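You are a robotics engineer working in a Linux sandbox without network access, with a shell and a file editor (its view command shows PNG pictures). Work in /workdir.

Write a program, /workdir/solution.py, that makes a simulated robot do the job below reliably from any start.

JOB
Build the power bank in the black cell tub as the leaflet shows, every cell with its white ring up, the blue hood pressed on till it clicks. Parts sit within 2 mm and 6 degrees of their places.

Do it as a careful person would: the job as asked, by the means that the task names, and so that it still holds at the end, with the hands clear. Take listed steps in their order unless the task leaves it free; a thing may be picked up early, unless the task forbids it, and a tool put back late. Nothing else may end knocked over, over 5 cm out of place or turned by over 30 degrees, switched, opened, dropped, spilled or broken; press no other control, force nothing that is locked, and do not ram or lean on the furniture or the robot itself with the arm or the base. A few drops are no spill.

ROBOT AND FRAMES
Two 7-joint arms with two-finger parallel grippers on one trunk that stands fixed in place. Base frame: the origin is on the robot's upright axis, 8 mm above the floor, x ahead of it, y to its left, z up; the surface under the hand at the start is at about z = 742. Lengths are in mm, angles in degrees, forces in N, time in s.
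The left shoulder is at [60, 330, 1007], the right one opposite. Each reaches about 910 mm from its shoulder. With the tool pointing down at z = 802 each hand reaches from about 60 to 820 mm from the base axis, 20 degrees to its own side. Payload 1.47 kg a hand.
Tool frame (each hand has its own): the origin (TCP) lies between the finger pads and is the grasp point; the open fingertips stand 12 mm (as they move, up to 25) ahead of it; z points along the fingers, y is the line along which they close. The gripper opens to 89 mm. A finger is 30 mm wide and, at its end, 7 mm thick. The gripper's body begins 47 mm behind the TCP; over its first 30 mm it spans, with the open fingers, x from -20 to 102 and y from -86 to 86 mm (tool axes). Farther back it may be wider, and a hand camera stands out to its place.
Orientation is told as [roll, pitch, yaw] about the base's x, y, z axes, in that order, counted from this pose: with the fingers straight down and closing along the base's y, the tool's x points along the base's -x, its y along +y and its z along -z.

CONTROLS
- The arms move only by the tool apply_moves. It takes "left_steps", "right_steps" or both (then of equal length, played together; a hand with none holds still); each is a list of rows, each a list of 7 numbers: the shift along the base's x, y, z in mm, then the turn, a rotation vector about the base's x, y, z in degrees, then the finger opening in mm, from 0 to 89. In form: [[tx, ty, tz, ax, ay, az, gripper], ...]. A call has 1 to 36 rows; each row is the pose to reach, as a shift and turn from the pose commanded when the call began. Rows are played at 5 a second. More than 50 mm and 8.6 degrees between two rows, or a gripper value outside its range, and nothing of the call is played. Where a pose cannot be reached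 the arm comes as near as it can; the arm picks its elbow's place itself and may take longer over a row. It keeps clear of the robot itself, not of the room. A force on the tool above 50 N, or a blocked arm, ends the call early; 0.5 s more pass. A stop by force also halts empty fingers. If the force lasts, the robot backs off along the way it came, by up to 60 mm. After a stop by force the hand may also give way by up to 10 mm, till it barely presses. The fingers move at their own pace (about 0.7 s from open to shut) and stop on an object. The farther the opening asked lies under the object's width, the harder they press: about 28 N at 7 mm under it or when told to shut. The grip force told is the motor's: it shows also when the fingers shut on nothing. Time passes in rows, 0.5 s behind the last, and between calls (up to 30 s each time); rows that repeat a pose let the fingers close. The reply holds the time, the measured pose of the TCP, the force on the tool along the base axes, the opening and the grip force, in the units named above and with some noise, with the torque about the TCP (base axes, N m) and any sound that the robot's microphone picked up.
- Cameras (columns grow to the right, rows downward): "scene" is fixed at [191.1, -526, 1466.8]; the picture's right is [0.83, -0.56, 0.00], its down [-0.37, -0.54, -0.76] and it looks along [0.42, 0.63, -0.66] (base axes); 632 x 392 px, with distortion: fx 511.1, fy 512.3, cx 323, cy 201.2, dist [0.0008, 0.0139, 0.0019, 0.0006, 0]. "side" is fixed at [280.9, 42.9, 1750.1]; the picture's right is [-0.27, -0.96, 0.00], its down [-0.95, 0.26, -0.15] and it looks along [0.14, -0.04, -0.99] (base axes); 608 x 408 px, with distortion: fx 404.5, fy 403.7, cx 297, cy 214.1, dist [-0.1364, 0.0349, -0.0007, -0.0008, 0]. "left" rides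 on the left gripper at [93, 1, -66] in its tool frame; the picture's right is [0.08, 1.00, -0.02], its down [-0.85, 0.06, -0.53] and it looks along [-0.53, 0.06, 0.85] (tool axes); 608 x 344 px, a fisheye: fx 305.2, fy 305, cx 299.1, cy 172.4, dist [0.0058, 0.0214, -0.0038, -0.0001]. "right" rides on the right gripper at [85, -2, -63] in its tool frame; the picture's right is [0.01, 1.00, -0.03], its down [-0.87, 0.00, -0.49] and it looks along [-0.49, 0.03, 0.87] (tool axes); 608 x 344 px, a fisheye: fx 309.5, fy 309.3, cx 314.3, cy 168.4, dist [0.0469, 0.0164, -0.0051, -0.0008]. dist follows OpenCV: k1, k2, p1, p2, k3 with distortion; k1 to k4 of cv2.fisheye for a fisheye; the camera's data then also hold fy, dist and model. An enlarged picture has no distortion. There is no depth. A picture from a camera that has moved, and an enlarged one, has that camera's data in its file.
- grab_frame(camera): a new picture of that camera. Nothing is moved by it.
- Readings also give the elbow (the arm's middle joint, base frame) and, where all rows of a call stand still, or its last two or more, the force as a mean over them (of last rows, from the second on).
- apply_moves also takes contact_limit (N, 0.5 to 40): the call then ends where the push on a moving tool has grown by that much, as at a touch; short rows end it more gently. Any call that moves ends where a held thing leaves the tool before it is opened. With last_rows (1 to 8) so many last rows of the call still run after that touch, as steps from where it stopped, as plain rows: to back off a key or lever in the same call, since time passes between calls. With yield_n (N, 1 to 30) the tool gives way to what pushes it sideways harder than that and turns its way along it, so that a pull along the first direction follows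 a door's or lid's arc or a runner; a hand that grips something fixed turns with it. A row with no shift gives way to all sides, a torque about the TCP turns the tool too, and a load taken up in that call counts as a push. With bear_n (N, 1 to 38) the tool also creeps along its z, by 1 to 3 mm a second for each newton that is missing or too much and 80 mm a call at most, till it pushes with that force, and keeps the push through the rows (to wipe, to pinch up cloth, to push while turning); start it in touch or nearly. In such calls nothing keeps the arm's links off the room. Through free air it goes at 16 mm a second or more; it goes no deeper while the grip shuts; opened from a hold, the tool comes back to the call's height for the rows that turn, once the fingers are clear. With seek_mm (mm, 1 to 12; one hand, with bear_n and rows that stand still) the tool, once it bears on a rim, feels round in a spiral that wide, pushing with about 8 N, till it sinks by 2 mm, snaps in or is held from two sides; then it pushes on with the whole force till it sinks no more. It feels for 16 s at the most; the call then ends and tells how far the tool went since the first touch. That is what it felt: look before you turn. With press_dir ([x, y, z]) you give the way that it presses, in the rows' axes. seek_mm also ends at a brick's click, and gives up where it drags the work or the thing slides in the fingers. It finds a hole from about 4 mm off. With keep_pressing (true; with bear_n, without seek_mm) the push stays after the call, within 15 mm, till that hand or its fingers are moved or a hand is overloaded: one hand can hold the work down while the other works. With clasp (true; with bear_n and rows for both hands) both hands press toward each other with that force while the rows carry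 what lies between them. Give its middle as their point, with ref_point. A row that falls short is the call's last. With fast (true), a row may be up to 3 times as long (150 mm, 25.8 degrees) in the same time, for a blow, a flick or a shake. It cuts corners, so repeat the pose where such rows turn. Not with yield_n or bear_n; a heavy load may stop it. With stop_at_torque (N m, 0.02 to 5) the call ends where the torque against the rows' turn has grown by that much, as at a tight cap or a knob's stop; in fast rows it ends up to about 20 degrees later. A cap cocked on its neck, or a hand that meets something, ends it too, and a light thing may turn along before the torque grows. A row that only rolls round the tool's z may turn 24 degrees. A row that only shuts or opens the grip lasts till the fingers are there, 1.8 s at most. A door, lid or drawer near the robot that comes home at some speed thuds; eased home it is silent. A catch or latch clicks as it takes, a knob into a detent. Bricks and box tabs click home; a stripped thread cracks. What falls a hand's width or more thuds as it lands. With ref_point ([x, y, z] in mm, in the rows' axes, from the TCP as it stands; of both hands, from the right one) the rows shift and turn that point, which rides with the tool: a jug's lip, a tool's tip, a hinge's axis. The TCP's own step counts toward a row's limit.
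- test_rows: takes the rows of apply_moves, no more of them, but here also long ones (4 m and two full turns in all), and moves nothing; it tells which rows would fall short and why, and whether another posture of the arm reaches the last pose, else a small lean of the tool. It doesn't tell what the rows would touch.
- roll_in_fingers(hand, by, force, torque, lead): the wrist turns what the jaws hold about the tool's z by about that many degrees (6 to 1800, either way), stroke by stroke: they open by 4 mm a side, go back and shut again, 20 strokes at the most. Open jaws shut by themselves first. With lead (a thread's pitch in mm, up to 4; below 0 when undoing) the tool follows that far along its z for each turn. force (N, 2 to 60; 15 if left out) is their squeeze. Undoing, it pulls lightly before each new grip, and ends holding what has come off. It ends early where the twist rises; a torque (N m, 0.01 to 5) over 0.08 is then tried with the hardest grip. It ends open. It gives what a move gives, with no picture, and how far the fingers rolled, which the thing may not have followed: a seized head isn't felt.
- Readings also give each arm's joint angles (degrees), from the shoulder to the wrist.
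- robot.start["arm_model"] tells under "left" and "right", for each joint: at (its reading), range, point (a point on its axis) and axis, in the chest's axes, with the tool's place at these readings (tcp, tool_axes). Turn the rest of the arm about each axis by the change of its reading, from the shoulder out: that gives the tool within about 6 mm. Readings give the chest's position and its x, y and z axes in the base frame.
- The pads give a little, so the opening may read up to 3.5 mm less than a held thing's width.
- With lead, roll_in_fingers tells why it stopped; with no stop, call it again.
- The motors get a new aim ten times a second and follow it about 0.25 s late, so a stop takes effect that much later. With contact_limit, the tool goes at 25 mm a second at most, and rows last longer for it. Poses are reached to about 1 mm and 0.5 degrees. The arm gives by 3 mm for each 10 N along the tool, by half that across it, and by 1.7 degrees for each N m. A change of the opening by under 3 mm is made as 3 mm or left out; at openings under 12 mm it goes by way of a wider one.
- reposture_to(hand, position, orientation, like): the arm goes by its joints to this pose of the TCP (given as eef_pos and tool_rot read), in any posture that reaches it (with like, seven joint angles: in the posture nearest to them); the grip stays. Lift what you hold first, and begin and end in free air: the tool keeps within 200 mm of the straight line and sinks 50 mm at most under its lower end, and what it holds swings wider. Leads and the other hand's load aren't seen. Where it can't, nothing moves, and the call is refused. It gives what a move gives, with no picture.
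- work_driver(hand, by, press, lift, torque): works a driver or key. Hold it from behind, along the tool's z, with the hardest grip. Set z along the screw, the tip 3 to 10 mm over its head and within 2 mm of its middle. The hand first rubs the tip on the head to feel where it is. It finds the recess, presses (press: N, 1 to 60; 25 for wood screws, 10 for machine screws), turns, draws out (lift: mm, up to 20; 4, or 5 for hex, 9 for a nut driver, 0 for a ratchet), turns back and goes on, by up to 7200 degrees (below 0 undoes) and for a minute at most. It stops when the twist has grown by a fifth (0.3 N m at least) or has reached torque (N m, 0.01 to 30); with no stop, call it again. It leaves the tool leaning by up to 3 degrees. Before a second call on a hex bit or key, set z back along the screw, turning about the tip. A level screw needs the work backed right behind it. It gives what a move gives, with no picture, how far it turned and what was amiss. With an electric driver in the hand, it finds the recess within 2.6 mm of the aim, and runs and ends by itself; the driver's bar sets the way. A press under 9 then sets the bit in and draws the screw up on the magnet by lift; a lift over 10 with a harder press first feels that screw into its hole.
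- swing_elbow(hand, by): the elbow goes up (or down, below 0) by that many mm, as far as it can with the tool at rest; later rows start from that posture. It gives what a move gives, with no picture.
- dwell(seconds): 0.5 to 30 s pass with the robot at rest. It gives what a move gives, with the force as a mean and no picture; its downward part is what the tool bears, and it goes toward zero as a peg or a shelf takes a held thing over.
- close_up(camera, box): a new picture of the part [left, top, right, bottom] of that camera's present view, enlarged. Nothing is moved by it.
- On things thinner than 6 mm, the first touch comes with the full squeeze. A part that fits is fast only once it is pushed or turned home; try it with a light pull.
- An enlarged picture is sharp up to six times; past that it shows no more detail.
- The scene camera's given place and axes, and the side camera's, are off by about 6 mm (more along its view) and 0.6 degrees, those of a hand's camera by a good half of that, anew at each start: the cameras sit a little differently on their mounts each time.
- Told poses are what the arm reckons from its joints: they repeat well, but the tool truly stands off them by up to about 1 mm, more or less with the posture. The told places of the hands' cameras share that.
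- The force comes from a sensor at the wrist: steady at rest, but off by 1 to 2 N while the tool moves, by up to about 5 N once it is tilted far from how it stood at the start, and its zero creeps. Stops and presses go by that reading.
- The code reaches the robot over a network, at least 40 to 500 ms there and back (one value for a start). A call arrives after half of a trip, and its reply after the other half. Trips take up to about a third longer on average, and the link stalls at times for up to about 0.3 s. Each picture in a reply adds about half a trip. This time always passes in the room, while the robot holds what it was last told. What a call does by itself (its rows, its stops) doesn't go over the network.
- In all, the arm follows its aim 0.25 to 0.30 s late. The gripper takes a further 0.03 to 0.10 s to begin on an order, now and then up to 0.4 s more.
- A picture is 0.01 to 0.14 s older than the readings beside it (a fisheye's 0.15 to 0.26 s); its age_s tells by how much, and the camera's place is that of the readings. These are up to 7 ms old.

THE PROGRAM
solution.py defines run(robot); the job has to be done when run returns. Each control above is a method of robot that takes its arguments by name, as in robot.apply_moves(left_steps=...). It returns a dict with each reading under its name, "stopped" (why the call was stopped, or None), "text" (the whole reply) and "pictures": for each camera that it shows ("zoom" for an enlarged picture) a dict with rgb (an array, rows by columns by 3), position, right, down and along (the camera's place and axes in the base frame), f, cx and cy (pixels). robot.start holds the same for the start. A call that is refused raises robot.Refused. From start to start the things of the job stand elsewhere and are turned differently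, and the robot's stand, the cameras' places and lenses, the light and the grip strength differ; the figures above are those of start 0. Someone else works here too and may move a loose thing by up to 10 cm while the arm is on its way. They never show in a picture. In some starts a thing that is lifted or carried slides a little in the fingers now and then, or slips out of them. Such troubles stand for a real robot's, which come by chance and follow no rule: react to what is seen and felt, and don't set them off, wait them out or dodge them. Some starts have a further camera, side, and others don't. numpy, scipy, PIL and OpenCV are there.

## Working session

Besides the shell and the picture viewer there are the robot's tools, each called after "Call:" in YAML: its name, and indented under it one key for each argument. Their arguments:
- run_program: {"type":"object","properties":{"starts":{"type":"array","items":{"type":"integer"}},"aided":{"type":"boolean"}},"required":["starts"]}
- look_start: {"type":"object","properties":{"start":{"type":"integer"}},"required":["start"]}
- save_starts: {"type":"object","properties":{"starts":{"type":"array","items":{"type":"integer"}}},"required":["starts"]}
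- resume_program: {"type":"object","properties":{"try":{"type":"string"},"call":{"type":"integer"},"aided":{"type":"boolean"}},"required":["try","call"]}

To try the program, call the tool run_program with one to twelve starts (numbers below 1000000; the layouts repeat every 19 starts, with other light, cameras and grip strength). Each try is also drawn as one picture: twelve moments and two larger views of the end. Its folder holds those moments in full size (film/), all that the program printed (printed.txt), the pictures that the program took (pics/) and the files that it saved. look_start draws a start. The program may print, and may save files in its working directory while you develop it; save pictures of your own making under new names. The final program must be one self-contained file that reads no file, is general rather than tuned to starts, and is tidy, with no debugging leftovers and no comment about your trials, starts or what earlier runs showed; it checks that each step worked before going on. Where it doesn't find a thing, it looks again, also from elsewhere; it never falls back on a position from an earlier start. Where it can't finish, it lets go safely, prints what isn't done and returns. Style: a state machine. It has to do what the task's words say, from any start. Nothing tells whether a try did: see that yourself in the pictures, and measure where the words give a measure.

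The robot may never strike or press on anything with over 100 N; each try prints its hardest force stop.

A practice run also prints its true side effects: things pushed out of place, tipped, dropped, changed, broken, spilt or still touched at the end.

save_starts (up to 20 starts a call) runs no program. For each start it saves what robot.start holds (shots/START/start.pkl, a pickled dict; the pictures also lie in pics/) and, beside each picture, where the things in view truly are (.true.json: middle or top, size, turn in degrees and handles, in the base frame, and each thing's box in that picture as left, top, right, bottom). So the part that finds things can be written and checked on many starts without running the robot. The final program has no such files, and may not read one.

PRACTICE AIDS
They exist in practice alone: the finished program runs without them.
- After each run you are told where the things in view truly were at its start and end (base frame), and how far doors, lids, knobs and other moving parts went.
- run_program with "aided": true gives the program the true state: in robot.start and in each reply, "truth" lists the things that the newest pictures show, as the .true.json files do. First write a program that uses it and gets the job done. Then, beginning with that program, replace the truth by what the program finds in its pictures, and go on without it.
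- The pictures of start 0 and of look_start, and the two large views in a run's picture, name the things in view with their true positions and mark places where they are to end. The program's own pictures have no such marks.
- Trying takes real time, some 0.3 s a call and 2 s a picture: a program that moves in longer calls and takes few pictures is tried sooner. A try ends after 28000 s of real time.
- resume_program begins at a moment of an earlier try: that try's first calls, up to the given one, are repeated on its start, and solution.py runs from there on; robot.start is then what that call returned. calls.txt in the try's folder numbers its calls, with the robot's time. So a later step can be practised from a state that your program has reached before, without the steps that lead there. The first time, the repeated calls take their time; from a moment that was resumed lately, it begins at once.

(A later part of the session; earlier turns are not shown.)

```bash
cd /workdir && cat src/40*.py src/20*.py
```

```text
# ---------------------------------------------------------------- the arms

OPEN, WRIST, SPAN = 89.0, 247.0, 625.0


class Blocked(Exception):
    """A move can't be made, or was cut short."""


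class Slipped(Exception):
    """The held part has left the fingers."""


class Stuck(Exception):
    """The job can't be carried on."""


def tip_reach(opening):
    """How far the fingertips stand ahead of the TCP; they swing on links."""
    return np.sqrt(55.0 ** 2 - ((opening - 17.9) / 2) ** 2) - 29.9


def finger_spans(opening):
    """Both fingers' thin ends, middles and thick roots, each as two opposite corners in the tool frame."""
    tip, half = tip_reach(opening), opening / 2
    return [([-15, side * half, tip - back], [15, side * (half + thick), tip - front])
            for thick, front, back in ((7, 0, 7), (11.5, 7, 18), (15, 18, 45)) for side in (-1, 1)]


def lean_and_yaw(p):
    lean = swing(-Z, p[:3, 2])
    return lean, heading(-(turn(-lean) @ p[:3, 0]))


def between(start, end, stride, rounds=0):
    """Poses from start to end: the tool's lean and yaw change evenly, the yaw by the short way plus rounds."""
    (lean0, yaw0), (lean1, yaw1) = lean_and_yaw(start), lean_and_yaw(end)
    spin = (yaw1 - yaw0 + 180) % 360 - 180 + 360 * rounds
    way = end[:3, 3] - start[:3, 3]
    count = int(max(1, np.ceil(length(way) / stride), np.ceil((abs(spin) + length(lean1 - lean0)) / 7.5)))
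    return [pose(start[:3, 3] + way * k, turn(lean0 + (lean1 - lean0) * k) @ turn(Z * (yaw0 + spin * k)) @ DOWN)
            for k in np.arange(1, count + 1) / count]


class Arm:
    def __init__(self, robot, name):
        self.robot, self.name, self.side = robot, name, 1 if name == "left" else -1
        self.reading = robot.start
        self.shoulder = np.array(robot.start["chest position"]) + robot.start["arm_model"][name]["point"][0]
        self.aim, self.calm = self.tool, 1  # the commanded pose, averaged from the readings since the last stop
        self.opening, self.holding, self.load = OPEN, False, []
        self.lens = robot.start["pictures"].get(name) or robot.grab_frame(camera=name)["pictures"][name]
        self.told_mount = inverse(self.tool) @ self.told_camera(self.lens)
        self.mount = self.told_mount
        self.heard, self.missed = "", []

    @property
    def tool(self):
        axes = Rotation.from_euler("xyz", self.reading[self.name + "_tool_rot"], degrees=True).as_matrix()
        return pose(self.reading[self.name + "_eef_pos"], axes @ DOWN)

    @property
    def width(self):
        return self.reading[self.name + "_grip_width"]

    @property
    def joints(self):
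        return self.reading[self.name + "_joint angles"]

    @property
    def force(self):
        return np.array(self.reading[self.name + "_contact_force"])

    def posture(self, p):
        """With the elbow up: the wrist's distance from the shoulder, its bend, and the tool's roll from its stop."""
        z = p[:3, 2]
        forearm = unit((p[:3, 3] - self.shoulder) * [1, 1, 0])
        for _ in range(4):
            back = -unit(forearm - (forearm @ z) * z)
            wrist = p[:3, 3] - WRIST * z + 76 * back - self.shoulder
            stretch = length(wrist)
            corner = np.arccos(np.clip((stretch ** 2 + 351 ** 2 - 298 ** 2) / (2 * 351 * stretch), -1, 1))
            slope = np.arcsin(wrist[2] / stretch) - corner - np.radians(12.75)
            forearm = unit(wrist * [1, 1, 0]) * np.cos(slope) + Z * np.sin(slope)
        roll = np.degrees(np.arctan2(np.cross(back, p[:3, 0]) @ z, back @ p[:3, 0])) % 360
        return stretch, angle_between(forearm, z), roll

    def strain(self, p):
        """0 for an easy pose; more near the arm's limits or poses that it missed; infinite beyond the limits."""
        stretch, bend, roll = self.posture(p)
        from_other_arm = length((apply(p, -WRIST * Z) - self.shoulder * [1, -1, 1])[:2])
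        margins = np.array([(SPAN - stretch) / 60, (stretch - 170) / 90, (bend - 20) / 25, (145 - bend) / 25,
                            (min(roll, 360 - roll) - 14) / 45, (from_other_arm - 150) / 60])
        misses = sum(((length((p - miss)[:2, 3]) < 90) + (length((p - miss)[:3, :3]) < 0.6)) ** 2
                     for miss in self.missed)
        return np.inf if margins.min() < 0 else float((np.maximum(1 - margins, 0) ** 2).sum()) + misses

    def within_reach(self, p, spare=5):
        """The pose, drawn toward the shoulder if it is too far out."""
        excess = max(0, self.posture(p)[0] - SPAN + spare)
        return shifted(p, unit((self.shoulder - p[:3, 3]) * [1, 1, 0]) * 1.2 * excess)

    def facing(self, position, roll):
        """The upright tool pose at that place, rolled that far from the stop at which the camera faces the shoulder."""
        yaw = heading(np.asarray(position) - self.shoulder) + self.side * roll
        return pose(position, turn(Z * yaw) @ DOWN)

    def boxes(self, p, opening):
        """The hand as boxes: the fingers first, then the links, body, wrist, camera and wrist joint."""
        camera, links = self.told_mount[:3, 3], opening / 2 + 42
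        spans = finger_spans(opening) + [
            ([-18, 12 - links, -47], [18, links - 12, tip_reach(opening) - 45]), ([-22, -links, -95], [22, links, -47]),
            ([-40, -55, -160], [40, 55, -77]), ([-50, -50, -300], [50, 50, -150]),
            (camera - [22, 22, 30], camera + [22, 22, 20]), ([30, -10, -150], [camera[0] + 5, 10, -80])]
        joint = p @ pose(-WRIST * Z, turn(-Z * self.posture(p)[2]))
        return [box(low, high, p) for low, high in spans] + [box([25, -100, -48], [125, 100, 42], joint)]

    def rows(self, path):
        """The poses as rows; their rotation vectors go on smoothly past half a turn."""
        rows = [np.zeros(7)]
        for p in path:
            vector = turn_vector(p @ inverse(self.aim))
            vector = min(vector, vector - 360 * unit(vector), key=lambda v: length(v - rows[-1][3:6]))
            rows.append(np.r_[p[:3, 3] - self.aim[:3, 3], vector, self.opening])
        return [row.tolist() for row in rows[1:]]

    def play(self, path, **options):
        """Runs through the poses; tells whether the arm was stopped on the way."""
        for first in range(0, len(path), 36):
            piece = path[first:first + 36]
            try:
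                self.note(self.robot.apply_moves(**{self.name + "_steps": self.rows(piece)}, **options))
            except self.robot.Refused as refusal:
                raise Blocked(str(refusal)) from refusal
            stopped, tool, goal = self.reading["stopped"], self.tool, piece[-1]
            miss, twist = tool[:3, 3] - goal[:3, 3], turn_vector(tool @ inverse(goal))
            short = length(miss) > 4 or length(twist) > 2.5
            self.calm = 1 if stopped or short else min(self.calm + 1, 10)
            self.aim = pose(goal[:3, 3] + miss / self.calm, turn(twist / self.calm) @ goal[:3, :3])
            if self.holding and self.width < self.holding:
                self.holding, self.load = False, []
                raise Slipped()
            if stopped or short:
                if options:
                    return True
                self.missed.append(path[-1])
                raise Blocked(stopped or "the arm fell short")
        return False

    def note(self, reply):
        self.reading = reply
        self.heard += " ".join(line for line in reply["text"].lower().splitlines() if line.startswith("heard"))

    def pause(self, seconds=0.5):
        self.note(self.robot.dwell(seconds=seconds))

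    def through(self, targets, stride):
        return [p for start, end in itertools.pairwise([self.aim, *targets]) for p in between(start, end, stride)]

    def line(self, *targets, stride=35.0, settle=0, **options):
        return self.play(self.through(targets, stride) + [targets[-1]] * settle, **options)

    def back_off(self, by):
        """Rises from a push; the arm springs back meanwhile, so it gets less far than told."""
        with contextlib.suppress(Blocked):
            self.line(shifted(self.aim, by * Z), stride=8, settle=2)

    def grip(self, opening):
        self.opening = float(np.clip(opening, 0, OPEN))
        self.play([self.aim] * 3)

    def reaches(self, path):
        rows = self.rows(path)[::-max(3, len(path) // 30 + 1)][::-1]
        return "fall short" not in self.robot.test_rows(**{self.name + "_steps": rows})["text"]

    def raise_elbow(self):
        with contextlib.suppress(self.robot.Refused):
            self.note(self.robot.swing_elbow(hand=self.name, by=200))
        self.aim, self.calm = self.tool, 1

    def travel(self, target, height, settle=3, lowered=None):
        """Goes up to the height, across and down to the target, turning the way that the last joint allows.

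        Long moves let the elbow sag sideways, which costs reach; then it is raised first.
        lowered, if given, makes a lower way of the way across.
        """
        up, over = (at_height(p, max(height, p[2, 3])) for p in (self.aim, target))
        for _ in range(2):
            if 32 < abs(self.joints[2]) < 148 and abs(self.joints[1]) > 15:
                self.line(up)
                self.raise_elbow()
        roll, stride = 180 - self.side * self.joints[6], 22 if self.holding else 36

        def roll_miss(path):
            rolls = np.unwrap([roll] + [self.posture(p)[2] for p in path[::-2][::-1]], period=360)
            return abs(rolls[-1] - 180)

        ways = sorted(([up, *between(up, over, stride - 1, rounds)] for rounds in (0, 1, -1)), key=roll_miss)
        for way in ([lowered(ways[0])] if lowered else []) + ways[:2]:
            path = self.through([*way, target], stride)
            if self.reaches(path):
                self.play(path + [target] * settle)
                return
        self.line(at_height(up, max(height + 50, up[2, 3])))
        angles = Rotation.from_matrix(target[:3, :3] @ DOWN).as_euler("xyz", degrees=True)
        elbow_up = [-self.side * heading(target[:3, 3] - self.shoulder), 10, 0, 100, 0, 70,
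                    self.side * float(180 - self.posture(target)[2])]
        position = self.within_reach(shifted(over, 50 * Z))[:3, 3]
        try:
            self.note(self.robot.reposture_to(hand=self.name, position=position.tolist(), orientation=angles.tolist(),
                                              like=elbow_up))
        except self.robot.Refused as refusal:
            self.missed.append(target)
            raise Blocked(str(refusal)) from refusal
        self.aim = self.tool
        self.line(target, settle=settle)

    @staticmethod
    def told_camera(picture):
        axes = Rotation.from_matrix(np.array([picture["right"], picture["down"], picture["along"]]).T)
        return pose(picture["position"], axes.as_matrix())

    def view(self, picture):
        tool = self.told_camera(picture) @ inverse(self.told_mount)
        fingers = []
        links = [([-15, side * self.width / 2, -60], [15, side * (self.width / 2 + 35), tip_reach(self.width) - 42])
                 for side in (-1, 1)]
        for low, high in finger_spans(self.width) + links:
            (x, y, z), (half_x, half_y, half_z) = box(low, high)[3:]
            fingers.append((Prism(Body(None, x, y, half_x + 1, half_y, 0.1, z - half_z, z + half_z, 0.1)), tool))
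        view = View(picture, tool @ self.mount, fingers + [(prism, tool @ hold) for prism, hold in self.load])
        view.tool = tool
        return view

    def look(self):
        return self.view(self.robot.grab_frame(camera=self.name)["pictures"][self.name])

    def close_up(self, point, size):
        """An enlarged picture of what lies within that size round the point."""
        wide, point = View(self.lens, self.tool @ self.mount), np.asarray(point)
        half = float(np.clip(size / 2 * wide.pixels_per_mm(point), 36, wide.extent.min() / 2 - 1))
        middle = np.clip(wide.project(point), half, wide.extent - half)
        frame = [int(v) for v in (*(middle - half), *(middle + half))]
        return self.view(self.robot.close_up(camera=self.name, box=frame)["pictures"]["zoom"])


# ---------------------------------------------------------------- the parts' shapes

# A body is an upright prism whose outline shows against its background by its hue. A mark is a flat
# figure that is told from its surroundings by its hue. Both are rounded rectangles seen from above.
# facing: 1 for what counts only from above, -1 only from below.
Body = namedtuple("Body", "hue x y half_x half_y radius foot top bevel facing", defaults=(0,))
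Mark = namedtuple("Mark", "hue x y half_x half_y radius z facing", defaults=(1,))

CELL_LENGTH, RACK_PITCH, RACK_FLOOR, FRAME_PLATE = 65.0, 48.1, 6.0, 7.3
POCKETS = [(x, y) for y in (10.2, -10.2) for x in (-20.4, 0.0, 20.4)]
PORTS = [(-17.0, 10.0), (2.0, 10.0)]
GAUGE_SEAT, BUTTON_SEAT = (-10.0, -8.5), (16.0, -7.0)


def fence(hue, x, y, half_x, half_y, foot, top, wall=1.3):
    return [Body(hue, x + s * (half_x - wall / 2), y, wall / 2, half_y, 0.2, foot, top, 0.25) for s in (-1, 1)] \
        + [Body(hue, x, y + s * (half_y - wall / 2), half_x, wall / 2, 0.2, foot, top, 0.25) for s in (-1, 1)]


DRAWINGS = {
    "tub": [Body("dark", 0, 0, 34.5, 24.3, 3.0, 0, 8.8, 0.4), Body("dark", 0, 0, 32.6, 22.4, 1.1, 1.0, 30.0, 0.4)]
    + [Mark("dark", x, y, 9.45, 9.45, 4.1, 29.8) for x, y in POCKETS]
    + [Mark("bright", x, y, 4.55, 4.55, 4.55, 3.2) for x, y in POCKETS],
    "cell": [Body("green", 0, 0, 9.2, 9.2, 9.2, 0, 64.7, 0.6), Mark("white", 0, 0, 7.0, 7.0, 7.0, 64.9),
             Mark("dark", 0, 0, 4.35, 4.35, 4.35, 64.9), Mark("white", 0, 0, 8.3, 8.3, 8.3, 0, -1)],
    "ring": [Body(None, 0, 0, 9.2, 9.2, 9.2, -3, 0, 0.6), Mark("white", 0, 0, 7.0, 7.0, 7.0, -0.1)],
    "frame": [Body("bright", 0, 0, 32.45, 22.25, 1.8, 0, 7.0, 0.4), Mark("dark", 0, 0, 28.3, 18.3, 0.2, 9.1),
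              Mark("dark", 0, 0, 30.55, 20.35, 1.5, 0.1, -1)] + fence("bright", 0, 0, 29.6, 19.6, 7.0, 9.2),
    "board": [Body("olive", 0, 0, 28.0, 18.0, 1.3, 0, 1.6, 0.3, -1), Mark("green", 0, 0, 27.9, 17.9, 1.3, 1.6),
              Body(None, 19.0, 10.0, 4.1, 4.1, 1.0, 1.6, 6.7, 0.3)]
    + [Body("bright", x, y, 6.6, 2.9, 0.5, 1.6, 11.6, 0.2) for x, y in PORTS]
    + [Mark("blue", x, y + 1.06, 5.35, 1.03, 0.1, 11.6) for x, y in PORTS]
    + fence("black", *GAUGE_SEAT, 12.55, 7.05, 1.6, 4.3) + fence("black", *BUTTON_SEAT, 7.05, 7.05, 1.6, 4.3),
    "gauge": [Body("bright", 0, 0, 11.0, 5.5, 0.5, 0, 7.5, 0.2), Mark("dark", 0, 0, 10.43, 4.94, 0.1, 7.5)]
    + [Mark("bright", 4.78 * x, 0, 1.52, 3.0, 0.5, 7.5) for x in (-1.5, -0.5, 0.5, 1.5)],
    "button": [Body("orange", 0, 0, 5.5, 5.5, 5.5, 0, 7.9, 0.6), Body("orange", 0, 0, 3.7, 3.7, 3.7, 7.0, 12.6, 0.7)],
    "hood": [Body("blue", 0, 0, 34.5, 24.3, 2.9, 0, 74.6, 0.45), Mark("dark", 0, 0, 33.0, 22.9, 1.5, 0, -1)]
    + [Mark("hole", x, y, 7.85, 4.1, 0.5, 74.1) for x, y in PORTS]
    + [Mark("hole", *GAUGE_SEAT, 9.6, 3.9, 0.5, 74.1), Mark("hole", *BUTTON_SEAT, 4.95, 4.95, 4.95, 74.1)],
}


class Prism:
    """A body at a given scale: its corners, and the planes that bound it."""

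    def __init__(self, body, scale=1.0):
        self.hue, self.facing = body.hue, body.facing
        x, y, half_x, half_y, radius, foot, top, bevel = np.array(body[1:9], float) * scale
        wide = rounded_rectangle(half_x, half_y, radius) + [x, y]
        narrow = (wide - [x, y]) * [1 - bevel / half_x, 1 - bevel / half_y] + [x, y]
        layers = [(narrow, foot), (wide, foot + bevel), (wide, top - bevel), (narrow, top)]
        self.corners = np.concatenate([np.c_[ring, np.full(len(ring), z)] for ring, z in layers])
        a = np.linspace(0, 2 * np.pi, 16 if radius > 2 else 4, endpoint=False)
        self.normals = np.r_[np.c_[np.cos(a), np.sin(a), 0 * a], [Z, -Z]]
        self.offsets = (self.corners @ self.normals.T).max(0)

    def pierce(self, eye, points, grow=0.0):
        """Where the rays from the eye enter the prism (1 is at the point); infinite for those that miss."""
        slope = (points - eye) @ self.normals.T
        slope[np.abs(slope) < 1e-9] = 1e-9
        at = (self.offsets + grow - self.normals @ eye) / slope
        enter = np.where(slope < 0, at, 0).max(1)
        leave = np.where(slope > 0, at, np.inf).min(1)
        return np.where(enter < leave, enter, np.inf)


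class Shape:
    """One part or several put together, each given as its kind and its place."""

    def __init__(self, parts, scale):
        self.prisms, self.marks = [], []
        for kind, (x, y, z) in parts:
            bodies = [item for item in DRAWINGS[kind] if isinstance(item, Body)]
            own = range(len(self.prisms), len(self.prisms) + len(bodies))
            self.prisms += [Prism(b._replace(x=b.x + x, y=b.y + y, foot=b.foot + z, top=b.top + z), scale)
                            for b in bodies]
            for mark in (item for item in DRAWINGS[kind] if isinstance(item, Mark)):
                ring = rounded_rectangle(mark.half_x, mark.half_y, mark.radius) + [mark.x + x, mark.y + y]
                self.marks.append((mark.hue, np.c_[ring, np.full(len(ring), mark.z + z)] * scale, mark.facing, own))
        self.corners = np.concatenate([prism.corners for prism in self.prisms])
        low, high = self.corners.min(0), self.corners.max(0)
        self.middle, self.half, self.height = (low + high) / 2, (high - low) / 2, high[2]
        self.size = 2 * length(self.half)

    def boxes(self, place):
        return [box(prism.corners.min(0), prism.corners.max(0), place) for prism in self.prisms]

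    def blinds(self, place):
        return [(prism, place) for prism in self.prisms]

    def filling(self):
        """Points spread through the shape's volume."""
        points = [self.corners]
        for prism in self.prisms:
            spans = zip(prism.corners.min(0), prism.corners.max(0))
            ticks = [np.linspace(a, b, int(22 * (b - a) / self.size) + 2) for a, b in spans]
            grid = np.array(list(itertools.product(*ticks)))
            points.append(grid[(grid @ prism.normals.T < prism.offsets + 0.3).all(1)])
        return np.concatenate(points)

    def resting(self, x, y, level, axes):
        """The pose with these axes, the middle over x, y and the lowest point on the level."""
        middle = axes @ self.middle
        return pose([x - middle[0], y - middle[1], level - (self.corners @ axes[2]).min()], axes)
```

```bash
cd /workdir && cat src/50*.py
```

```text
# ---------------------------------------------------------------- what is where

TOLD_TABLE = 742.0
LEAFLET_LEAN, LEAFLET_WIDTH, LEAFLET_LENGTH = 34.0, 450.0, 350.0
SPIN = {"cell": 12, "button": 12, "frame": 2, "gauge": 2, "tub": 2, "board": 1, "hood": 1}
HUES = {"cell": ["green"], "button": ["orange"], "frame": ["bright"], "gauge": ["striped", "bright"], "tub": ["dark"],
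        "board": ["green", "olive"], "hood": ["blue"]}
UPRIGHT, ON_FRONT, ON_BACK, ON_HEAD = (turn(X * a) for a in (0, 90, -90, 180))
ON_RIGHT, ON_LEFT = turn(Y * 90), turn(Y * -90)
FACES = {"cell": [UPRIGHT, ON_RIGHT, ON_HEAD], "button": [UPRIGHT, ON_RIGHT, turn(Y * 116), ON_HEAD], "tub": [UPRIGHT],
         "board": [UPRIGHT, turn(X * 162), turn(X * -117)], "gauge": [UPRIGHT, ON_FRONT, ON_HEAD],
         "frame": [UPRIGHT, ON_HEAD], "hood": [UPRIGHT, ON_FRONT, ON_BACK, ON_RIGHT, ON_LEFT, ON_HEAD]}
FLAT, LEVEL, ASKEW = (4, 4, 0.05, 0.1, 0.1, 3), (4, 4, 3, 0.1, 0.1, 5), (4, 4, 3, 15, 15, 8)
FAR_REACHES = (4.0, 3.0, 2.0, 1.0, 0.5)
STAND_HEIGHT = {"cell": 3, "frame": 6, "board": 12, "gauge": 12, "button": 12}
FAIR_FIT, GOOD_FIT = 0.45, 0.6
# The scores from which a thing counts as recognised: at first sight, and in a thorough search.
SURE_FIT = {"cell": (0.6, 0.6), "tub": (0.5, 0.45), "frame": (0.63, 0.52), "board": (0.6, 0.6), "gauge": (0.87, 0.87),
            "button": (0.85, 0.85), "hood": (0.7, 0.7)}


def leaning_faces(kind):
    """The ways in which a part may lean against something, with one edge down."""
    axes = [Y] if SPIN[kind] > 2 else [X, Y] if SPIN[kind] == 2 else [X, Y, -X, -Y]
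    return [turn(axis * angle) for axis in axes for angle in range(18, 180, 18)]


def rack_grid(tops):
    """Fits the rack's three by two sockets to the cells: its middle and step as x + iy, and which cells are in it."""
    points = tops[:, 0] + 1j * tops[:, 1]
    grid = np.array([x + 1j * y for x in (-1, 0, 1) for y in (-0.5, 0.5)])
    trials = [np.abs(points[:, None] - a - (grid - socket) * (b - a))
              for a, b in itertools.permutations(points, 2) if abs(abs(b - a) - RACK_PITCH) < 10 for socket in grid[:4]]
    if not trials:
        return 0j, 0j, np.zeros(len(tops), bool)
    gaps = min(trials, key=lambda gaps: np.minimum(gaps.min(1), 4).sum())
    socketed = gaps.min(1) < 4
    terms = np.c_[np.ones(len(tops)), grid[gaps.argmin(1)]]
    return (*np.linalg.lstsq(terms[socketed], points[socketed], rcond=None)[0], socketed)


def evidence(fit):
    """Ranks fits: the edges found count for one and those missed against it; in doubt a thing is square and upright."""
    if fit.score <= 0.4:
        return fit.score - 0.4
    upright, square = fit.pose[2, 2] > 0.9, np.abs(fit.pose[2, :3]).max() > 0.9997
    return (fit.score - 0.4) * fit.seen * (1 + 0.1 * upright + 0.1 * square)


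def best_fit(fits):
    return max([NO_FIT, *fits], key=evidence)


def locate(view, shape, place, radius, spread=LEVEL):
    """The shape's pose in one view, given that it lies within that radius of the place."""
    guesses = [pose(place[:3, 3], turn(Z * yaw) @ place[:3, :3]) for yaw in (0, -4, 4)]
    guesses = [place, *search(view, shape, guesses, radius, 2)]
    return best_fit(fit_pose([view], shape, guess, spread) for guess in guesses)


def or_askew(views, shape, fit):
    """That fit, or a clearly better one in which the shape leans."""
    if fit.pose is None or fit.score > 0.9:
        return fit
    leaning = fit_pose(views, shape, fit.pose, ASKEW, FAR_REACHES)
    return leaning if leaning.score * min(1, leaning.seen / fit.seen) > fit.score + 0.1 else fit


def from_two_sides(views, shape, places):
    """One pose from those that fit the single views, which leave its distance open."""
    points = [apply(place, shape.middle) for place in places]
    across = [1.0005 * np.eye(3) - np.outer(*[unit(point - view.eye)] * 2) for view, point in zip(views, points)]
    meeting = np.linalg.solve(sum(across), sum(a @ point for a, point in zip(across, points)))
    if max(length(a @ (meeting - point)) for a, point in zip(across, points)) > 2.5:
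        return NO_FIT
    return or_askew(views, shape, fit_pose(views, shape, shifted(places[0], meeting - points[0]), LEVEL))


def holes_found(views, shape, place):
    """The share of the outlines of the hood's holes that is found; a middling one if no view faces that end."""
    found = []
    for view in views:
        if unit(view.eye - apply(place, Z * shape.height)) @ place[:3, 2] > 0.48:
            edges, per_mm = visible_edges(view, shape, place), max(view.pixels_per_mm(place[:3, 3]), 4)
            gaps, clear = match_edges(view, edges, 0.6 * per_mm)
            found += list(((clear > 0.2) & (np.abs(gaps) < 0.5 * per_mm))[edges.hues == "hole"])
    return np.mean(found) if len(found) > 40 else 0.25


def by_its_ends(views, thing, fit):
    """Cells and the hood have one outline either way round: that fit, or a reversed one whose marks match better."""
    if thing.kind not in ("cell", "hood") or fit.pose is None:
        return fit
    shape = thing.shape
    others = [fit_pose(views, shape, fit.pose @ pose(shape.middle, turn(180 * axis)) @ pose(-shape.middle), LEVEL)
              for axis in ([X] if thing.kind == "cell" else [X, Y, Z])]
    if thing.kind == "cell":
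        return others[0] if others[0].score > fit.score + 0.03 else fit
    fits = [fit] + [other for other in others if other.score > FAIR_FIT]
    return max(fits, key=lambda other: holes_found(views, shape, other.pose) + 0.08 * (other is fit))


def levelled(shape, place, within=2.0):
    """The pose, set square on a face if it is that near to it."""
    axis = max([*place[:3, :3].T, *-place[:3, :3].T], key=lambda axis: axis[2])
    if angle_between(axis, Z) > within:
        return place
    axes = turn(swing(axis, Z)) @ place[:3, :3]
    return pose(apply(place, shape.middle) - axes @ shape.middle, axes)


class Thing:
    def __init__(self, kind, shape, place=None):
        self.kind, self.shape, self.pose = kind, shape, place
        self.hues, self.spin = HUES[kind], SPIN[kind]
        self.held, self.examined, self.fumbles = False, place is not None, 0
        self.lost_at, self.mistaken_at = [], []

    def forget(self):
        self.lost_at.append(self.middle)
        self.pose, self.held, self.examined = None, False, False

    @property
    def middle(self):
        return apply(self.pose, self.shape.middle)

    @property
    def top(self):
        return apply(self.pose, Z * self.shape.height)

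    @property
    def corners(self):
        return apply(self.pose, self.shape.corners)


class Bench:
    """The arms, and all that they have found out about the table and the things on it."""

    def __init__(self, robot):
        self.arms = [Arm(robot, name) for name in HANDS]
        self.table, self.scale = TOLD_TABLE, 1.0
        self.things, self.stands, self.leaflet, self.outline = [], {}, [], []
        self.working, self.ready = None, []

    @property
    def high(self):
        return self.table + 200

    @property
    def lost(self):
        return [thing for thing in self.things if thing.pose is None]

    def shape(self, kind):
        return Shape([(kind, (0, 0, 0))], self.scale)

    def others(self, *but):
        return [thing for thing in self.things if thing.pose is not None and not thing.held and thing not in but]

    def blinds(self, *but):
        return [blind for thing in self.others(*but) for blind in thing.shape.blinds(thing.pose)]

    def obstacles(self, *but):
        top = box([-500, -2000, self.table - 100], [2000, 2000, self.table])
        things = [b for thing in self.others(*but) for b in thing.shape.boxes(thing.pose)]
        return np.array([top, *self.leaflet, *itertools.chain(*self.stands.values()), *things])

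    def another_cell(self, thing, place):
        """Tells whether a cell that seems to be in that place is one that is known already."""
        middle = apply(place, thing.shape.middle)
        return thing.kind == "cell" and any((prism.normals @ apply(inverse(where), middle) < prism.offsets + 5).all()
                                            for prism, where in self.blinds(thing) if prism.hue == "green")

    def park(self, arm):
        arm.travel(arm.facing([230, 590 * arm.side, self.table + 250], 60), self.high, settle=0)

    def use(self, arm):
        """Clears the work area for that arm."""
        if self.working is not arm:
            self.park(next(other for other in self.arms if other is not arm))
            self.working = arm
        return arm

    def vantages(self, arms):
        """Takes the arms to one high viewpoint after another."""
        for x, y in ((400, 80), (500, 140), (320, 10), (390, 220)):
            for arm in sorted(arms, key=lambda arm: arm is not self.working):
                axes = turn(Z * arm.side * y / 10) @ turn(Y * 12) @ DOWN
                try:
                    self.use(arm).travel(pose([x, y * arm.side, self.table + 320], axes), self.high)
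                except Blocked:
                    continue
                yield arm

    def find_rack(self):
        """The rough middle of the cells' tops."""
        level = self.table + RACK_FLOOR + CELL_LENGTH * self.scale
        for arm in self.vantages(self.arms):
            for point in clearest_patches([Plan(arm.look(), level - 25)], "green", 130, arm.tool[:3, 3], 3):
                view = arm.close_up(point, 260)
                tops = white_rings(view, view.on_level(view.project(point), level)[0])[:6]
                if rack_grid(tops)[2].sum() >= 4:
                    return tops.mean(0)
        raise Stuck("the cells weren't found")

    def find_rings(self, arm, middle):
        """The rough places of the cells' tops, which lie on the level where two views of them agree."""
        over, sights = arm.facing(middle + 190 * Z, 60), []
        for aside in (-50, 50):
            target = arm.within_reach(shifted(over, aside * unit(np.cross(Z, middle - arm.shoulder))), spare=30)
            self.use(arm).travel(target, self.high)
            view = arm.close_up(middle, 260)
            sights.append((view, view.project(white_rings(view, middle)[:6])))
        if min(len(pixels) for _, pixels in sights) < 3:
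            raise Blocked("the cells' rings can't be made out")

        def mismatch(z):
            one, other = (view.on_level(pixels, z) for view, pixels in sights)
            return np.minimum(np.linalg.norm(one[:, None] - other, axis=2).min(1), 5).sum()

        level = min(middle[2] + np.arange(-40, 41), key=mismatch)
        return max((view.on_level(pixels, level) for view, pixels in sights), key=len)

    def calibrate(self, arm, marks):
        """Finds how the hand's camera truly sits from things seen in many poses, and corrects their places."""
        self.use(arm)
        tops, sightings = np.array([mark.top for mark in marks]), []
        middle = tops.mean(0)
        size = max(2 * length(mark.top - middle) + mark.shape.size + 25 for mark in marks)
        inward = unit((arm.shoulder - middle) * [1, 1, 0])
        for roll, above, aside, lean in ((60, 190, 0, 0), (60, 100, 0, 0), (60, 110, 45, 0), (100, 130, 0, 20),
                                         (100, 130, 0, -20), (150, 100, 0, 0), (240, 100, 0, 0), (240, 110, -45, 0),
                                         (240, 190, 0, 0)):
            wish = arm.facing(middle, roll) @ pose(axes=turn(Y * lean)) @ pose([0, aside, -above])
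            wish[2, 3] += max(0, self.table + 45 - middle[2])
            targets = [shifted(wish, inward * by) for by in (0, 35, 70, 105)]
            target = next((target for target in targets if arm.strain(target) < 2), None)
            if target is None:
                continue
            arm.travel(target, self.table + 150 if sightings else self.high)
            view = arm.close_up(middle, size)
            for index, mark in enumerate(marks):
                fit = locate(view, mark.shape, mark.pose, 16, (9, 9, 9, 0.1, 0.1, 5))
                if fit.score > 0.7:
                    sightings.append((view, index, view.project(apply(fit.pose, Z * mark.shape.height))))

        def mount(x):
            return arm.told_mount @ pose(x[:3], turn(x[3:6]))

        def misses(x):
            camera, gaps = mount(x), [x[:3] / 40, x[3:6] / 2.5]
            for view, index, pixel in sightings:
                view.camera = view.tool @ camera
                gaps.append((view.project(x[6:].reshape(-1, 3)[index]) - pixel) / view.pixels_per_mm(middle))
            return np.concatenate(gaps)

        solution = least_squares(misses, np.r_[np.zeros(6), tops.ravel()], loss="soft_l1", f_scale=0.3)
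        solution = least_squares(misses, solution.x, loss="cauchy", f_scale=0.5)
        agreeing = np.linalg.norm(solution.fun[6:].reshape(-1, 2), axis=1) < 2
        if agreeing.sum() < max(4.6 * len(marks), 0.75 * len(sightings)):
            return False
        arm.mount = mount(solution.x)
        for mark, top in zip(marks, solution.x[6:].reshape(-1, 3)):
            mark.pose = shifted(mark.pose, top - mark.top)
        return True

    def feel_height(self, arm, mark, point):
        """Touches a point on a thing's top to settle the camera's place along the fingers; gives the correction."""
        along = heading(mark.pose[:3, 0])
        touch = min((pose(point + Z * tip_reach(0), turn(Z * (along + yaw)) @ DOWN) for yaw in range(0, 360, 90)),
                    key=lambda p: arm.strain(p) + length(turn_vector(p @ inverse(arm.tool))) / 200)
        if np.isinf(arm.strain(touch)):
            return 0.0
        arm.opening, felt = 0.0, 0.0
        arm.travel(shifted(touch, 25 * Z), self.table + 140)
        fit = fit_pose([arm.close_up(point, mark.shape.size + 15)], mark.shape, mark.pose, LEVEL)
        if fit.score > 0.5 and not arm.line(shifted(touch, 5 * Z), stride=5, settle=2, contact_limit=5):
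            if arm.line(shifted(touch, -4 * Z), stride=0.6, contact_limit=3):
                arm.pause()
                felt = float(np.clip(arm.tool[2, 3] - touch[2, 3], -2.5, 2.5))
        arm.line(shifted(touch, 50 * Z))
        arm.opening = OPEN
        arm.mount = shifted(arm.mount, -felt * Z)
        return felt

    def measure_rack(self, tops):
        """The cells' pitch gives the size of the kit, and their tops the height of the table."""
        middle, step, socketed = rack_grid(tops)
        self.scale = abs(step) / RACK_PITCH
        self.table = tops[socketed, 2].mean() - CELL_LENGTH * self.scale - RACK_FLOOR
        rack = pose([middle.real, middle.imag, self.table], turn(Z * np.angle(step, deg=True)))
        pitch, half = abs(step), 13.5 * self.scale
        self.stands["rack"] = [box([-pitch - 29, -pitch / 2 - 25, 0], [pitch + 28, pitch / 2 + 24, 5], rack)] + [
            box([x - half, y - half, 0], [x + half, y + half, 20], rack)
            for x in (-pitch, 0, pitch) for y in (-pitch / 2, pitch / 2)]
        shape = self.shape("cell")
        self.things = [Thing("cell", shape, pose(top - Z * CELL_LENGTH * self.scale)) for top in tops]

    def note_rest(self, board, gauge, button):
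        """Notes the plate, ribs and posts that these parts lie on as obstacles."""
        middle, along = (gauge.middle + button.middle) / 2, np.cross(gauge.middle - button.middle, Z)
        rest = pose([*middle[:2], self.table], turn(Z * heading(along * (along @ (middle - board.middle)))))
        spans = [([-145, -56, 0], [27, 56, 5])] + [([-68, 17 * side, 0], [-36, 25 * side, 12]) for side in (-1, 1)]
        for part, half in ((gauge, 10.5), (button, 5.5)):
            y = apply(inverse(rest), part.middle)[1]
            spans.append(([-5, y - half, 0], [5, y + half, 12]))
        self.stands["rest"] = [box(low, high, rest) for low, high in spans]

    def find_leaflet(self):
        """Notes the leaflet as an obstacle."""
        for arm in self.vantages(self.arms):
            foot = Plan(arm.look(), self.table).leaflet_foot()
            if foot is not None:
                axes = turn(Z * (heading(foot[1] - foot[0]) - 90)) @ turn(Y * LEAFLET_LEAN)
                half = LEAFLET_WIDTH - min(length(foot[1] - foot[0]), LEAFLET_WIDTH) / 2
                place = pose([*np.mean(foot, 0), self.table], axes)
                self.leaflet = [box([0, -half, -100], [250, half, LEAFLET_LENGTH], place)]
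                self.outline += list(foot)
                return

    def sightings(self, thing, view, point, radius, level, leaning=False):
        """How the thing fits the picture round the point, resting near that level on any of its faces or leaning."""
        guesses = []
        for face in leaning_faces(thing.kind) if leaning else FACES[thing.kind]:
            circle = 360 if abs(face[2, 2]) < 0.99 else 360 // thing.spin if thing.spin <= 2 else 1
            height = apply(thing.shape.resting(0, 0, level, face), thing.shape.middle)[2]
            x, y, _ = view.on_level(view.project(point), height)[0]
            group = [thing.shape.resting(x, y, level, turn(Z * yaw) @ face)
                     for yaw in range(0, circle, 10 if leaning else 5)]
            guesses += search(view, thing.shape, group, radius, 2 if leaning else 3)
        freedom = ((4, 4, 12, 15, 15, 8), FAR_REACHES) if leaning else ((4, 4, 5, 0.1, 0.1, 6),)
        fits = [fit_pose([view], thing.shape, guess, *freedom) for guess in guesses]
        return [fit for fit in fits if fit.pose is not None and not self.another_cell(thing, fit.pose)]

    def likely_places(self, thing, views, near, thorough):
        """Where the views show the clearest patches of the thing's hues; those near the given point count more."""
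        known = [other.corners for other in self.others(thing) if not thorough or other.kind == thing.kind]
        plans = [Plan(view, self.table + min(thing.shape.height / 2 + 8, 30), known, self.leaflet) for view in views]
        places = [clearest_patches(plans, hue, min(thing.shape.size * 0.8, 75), near, 5) for hue in thing.hues]
        return [point for rank in itertools.zip_longest(*places) for point in rank if point is not None]

    def spot(self, thing, arm, views, near, thorough):
        """Looks closer at the likeliest places; gives the thing's pose, or None."""
        def credible(fit):
            if fit.score < SURE_FIT[thing.kind][thorough] and evidence(fit) < 120:
                return False
            if fit.hidden > 0.45 or fit.seen < min(90, 2 * thing.shape.size) * (1 - fit.hidden):
                return False
            if sum(length((apply(fit.pose, thing.shape.middle) - place)[:2]) < 30 for place in thing.mistaken_at) > 1:
                return False
            return fit.score > 0.7 or not solid or box_gaps(thing.shape.boxes(fit.pose), solid).min() > -4

        solid = [b for other in self.others(thing) if other.shape.size > 75 for b in other.shape.boxes(other.pose)]
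        radius, fits = 9 + thing.shape.size / 4, []
        for rank, point in enumerate(self.likely_places(thing, views, near, thorough)):
            view = arm.close_up(point, thing.shape.size + 2 * radius).behind(self.blinds(thing))
            ways = [(STAND_HEIGHT.get(thing.kind, 0), False)] + [(30, False), (65, False)] * thorough
            for level, leaning in ways + [(5, True)] * (thorough and rank < 2 and thing.kind != "tub"):
                fit = best_fit(self.sightings(thing, view, point, radius, self.table + level, leaning))
                fit = or_askew([view], thing.shape, fit) if fit.score > 0.3 else fit
                fits += [fit] if credible(fit) else []
                if best_fit(fits).score > 0.72:
                    return best_fit(fits).pose
        return best_fit(fits).pose

    def find(self, arms, near=None):
        """Looks for the lost things from above, from one viewpoint after another, till all are found."""
        for count, arm in enumerate(self.vantages(arms) if self.lost else ()):
            views = [arm.look()] + [arm.close_up([x, y, self.table], 270) for x in (350, 590) for y in (-240, 0, 240)]
            for thing in self.lost:
                near = [near, *thing.lost_at][-1]
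                thing.pose = self.spot(thing, arm, views, near, count + len(thing.lost_at) >= 2)
                near = near if thing.pose is None else (near + thing.middle) / 2
            if not self.lost:
                break

    def gone(self, thing, *apart_from):
        """Tells whether the working hand's camera shows the thing's place without it."""
        view = self.working.close_up(thing.middle, thing.shape.size + 30).behind(self.blinds(thing, *apart_from))
        fit = locate(view, thing.shape, thing.pose, 4)
        return fit.score < 0.4 and fit.hidden < 0.6

    def review(self, arms):
        """Finds the lost things, then checks that the others are where they were and finds those that aren't."""
        known = [thing for thing in self.others() if thing.kind != "tub"]
        self.find(arms)
        moved = [thing for thing in known if self.gone(thing)]
        for thing in moved:
            thing.forget()
        if moved:
            self.find(arms)

    def overlook(self, thing, arms):
        """A view of the thing from right above."""
        ways = [(arm, pose([*thing.middle[:2], self.high], turn(Z * yaw) @ DOWN) @ pose([-70, 0, 0]))
                for arm in arms for yaw in range(0, 360, 30)]
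        arm, tool = min(ways, key=lambda way: way[0].strain(way[1]) + (way[0] is not self.working)
                        + length(turn_vector(way[1] @ inverse(way[0].tool))) / 400)
        self.use(arm).travel(tool, self.high)
        return arm.close_up(thing.middle, thing.shape.size + 45).behind(self.blinds(thing))

    def examine(self, thing):
        """Looks at a thing from above and from toward one end to see on which face it lies; tells if it is there."""
        def drawback(arm, tool):
            stands = [tool @ pose([out, 0, 0]) for out in outs]
            cramped = min(box_gaps(arm.boxes(stand, OPEN), self.obstacles()).min() for stand in stands) < 15
            eye = apply(stands[1], arm.mount[:3, 3])
            hidden = any(prism.pierce(apply(inverse(place), eye), apply(inverse(place), [thing.middle]), 8)[0] < 1
                         for prism, place in self.blinds(thing))
            end_on, aside = abs(tool[:3, 0] @ thing.pose[:3, 2]), length(tool[:3, 3] - over)
            return sum(map(arm.strain, stands)) + 0.3 * (arm is not self.working) + 9 * cramped + 2 * hidden \
                + (aside / 100) ** 2 - 4 * end_on

        outs = (-45, 45) if abs(thing.pose[2, 2]) > 0.7 else (-35, 70)
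        over = [*thing.middle[:2], max(self.table + 135, thing.middle[2] + 100)]
        ways = [(arm, pose(over, turn(Z * yaw) @ DOWN) @ pose([0, aside, 0]))
                for arm in self.ready for yaw in range(0, 360, 30) for aside in (0, -50, 50, -110, 110)]
        arm, tool = min(ways, key=lambda way: drawback(*way))
        views, fits = [], []
        self.use(arm).opening = OPEN
        for out in outs:
            arm.travel(tool @ pose([out, 0, 0]), over[2] if views else self.high)
            views.append(arm.close_up(thing.middle, thing.shape.size + 45).behind(self.blinds(thing)))
        level = max(thing.corners[:, 2].min(), self.table)
        for leaning in (False, True):
            for view, other in (views, views[::-1]):
                seen = self.sightings(thing, view, thing.middle, 20, level, leaning)
                seen = sorted(seen, key=evidence)[-5:] + [locate(view, thing.shape, thing.pose, 20, ASKEW)]
                for first in (fit for fit in seen if fit.score > 0.25):
                    second = locate(other, thing.shape, first.pose, 24, ASKEW if leaning else LEVEL)
                    if second.score > 0.2:
                        fits.append(from_two_sides([view, other], thing.shape, [first.pose, second.pose]))
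            if best_fit(fits).score > 0.75 and np.abs(best_fit(fits).pose[2, :3]).max() > 0.94:
                break
        fit = by_its_ends(views, thing, best_fit(fits))
        needed = max(FAIR_FIT, SURE_FIT[thing.kind][1] - 0.22)
        thing.examined = fit.score > needed and not self.another_cell(thing, fit.pose)
        if thing.examined:
            thing.pose = levelled(thing.shape, fit.pose)
        else:
            thing.mistaken_at.append(thing.middle)
        return thing.examined

    def survey(self):
        """Calibrates the hands' cameras and finds everything."""
        near, ready = self.find_rack(), []
        arms = sorted(self.arms, key=lambda arm: length(arm.shoulder - near))
        rings = [Thing("cell", self.shape("ring"), pose(top)) for top in self.find_rings(arms[0], near)]
        for arm in arms:
            if self.calibrate(arm, rings):
                tops = np.array([ring.top for ring in rings])
                self.measure_rack(tops)
                for ring in rings:
                    ring.shape = self.shape("ring")
                racked = itertools.compress(rings, rack_grid(tops)[2])
                ring = min(racked, key=lambda ring: abs(length(ring.top - arm.shoulder) - 500))
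                self.measure_rack(tops + Z * self.feel_height(arm, ring, ring.top))
                ready.append(arm)
        if not ready:
            raise Blocked("no hand camera could be calibrated")
        self.find_leaflet()
        parts = [Thing(kind, self.shape(kind)) for kind in ("hood", "tub", "frame", "board", "button", "gauge")]
        self.things += [Thing("cell", self.shape("cell")) for _ in POCKETS[len(rings):]] + parts
        self.find(self.arms, near)
        if self.lost:
            raise Stuck("not found: " + ", ".join(thing.kind for thing in self.lost))
        frame, board, button, gauge = parts[2:]
        for arm in self.arms:
            if arm not in ready and self.calibrate(arm, parts[2:]):
                self.feel_height(arm, frame, apply(frame.pose, Z * FRAME_PLATE * self.scale))
                ready.append(arm)
        self.ready = ready
        self.note_rest(board, gauge, button)
        self.outline += [thing.middle[:2] for thing in self.things]
```

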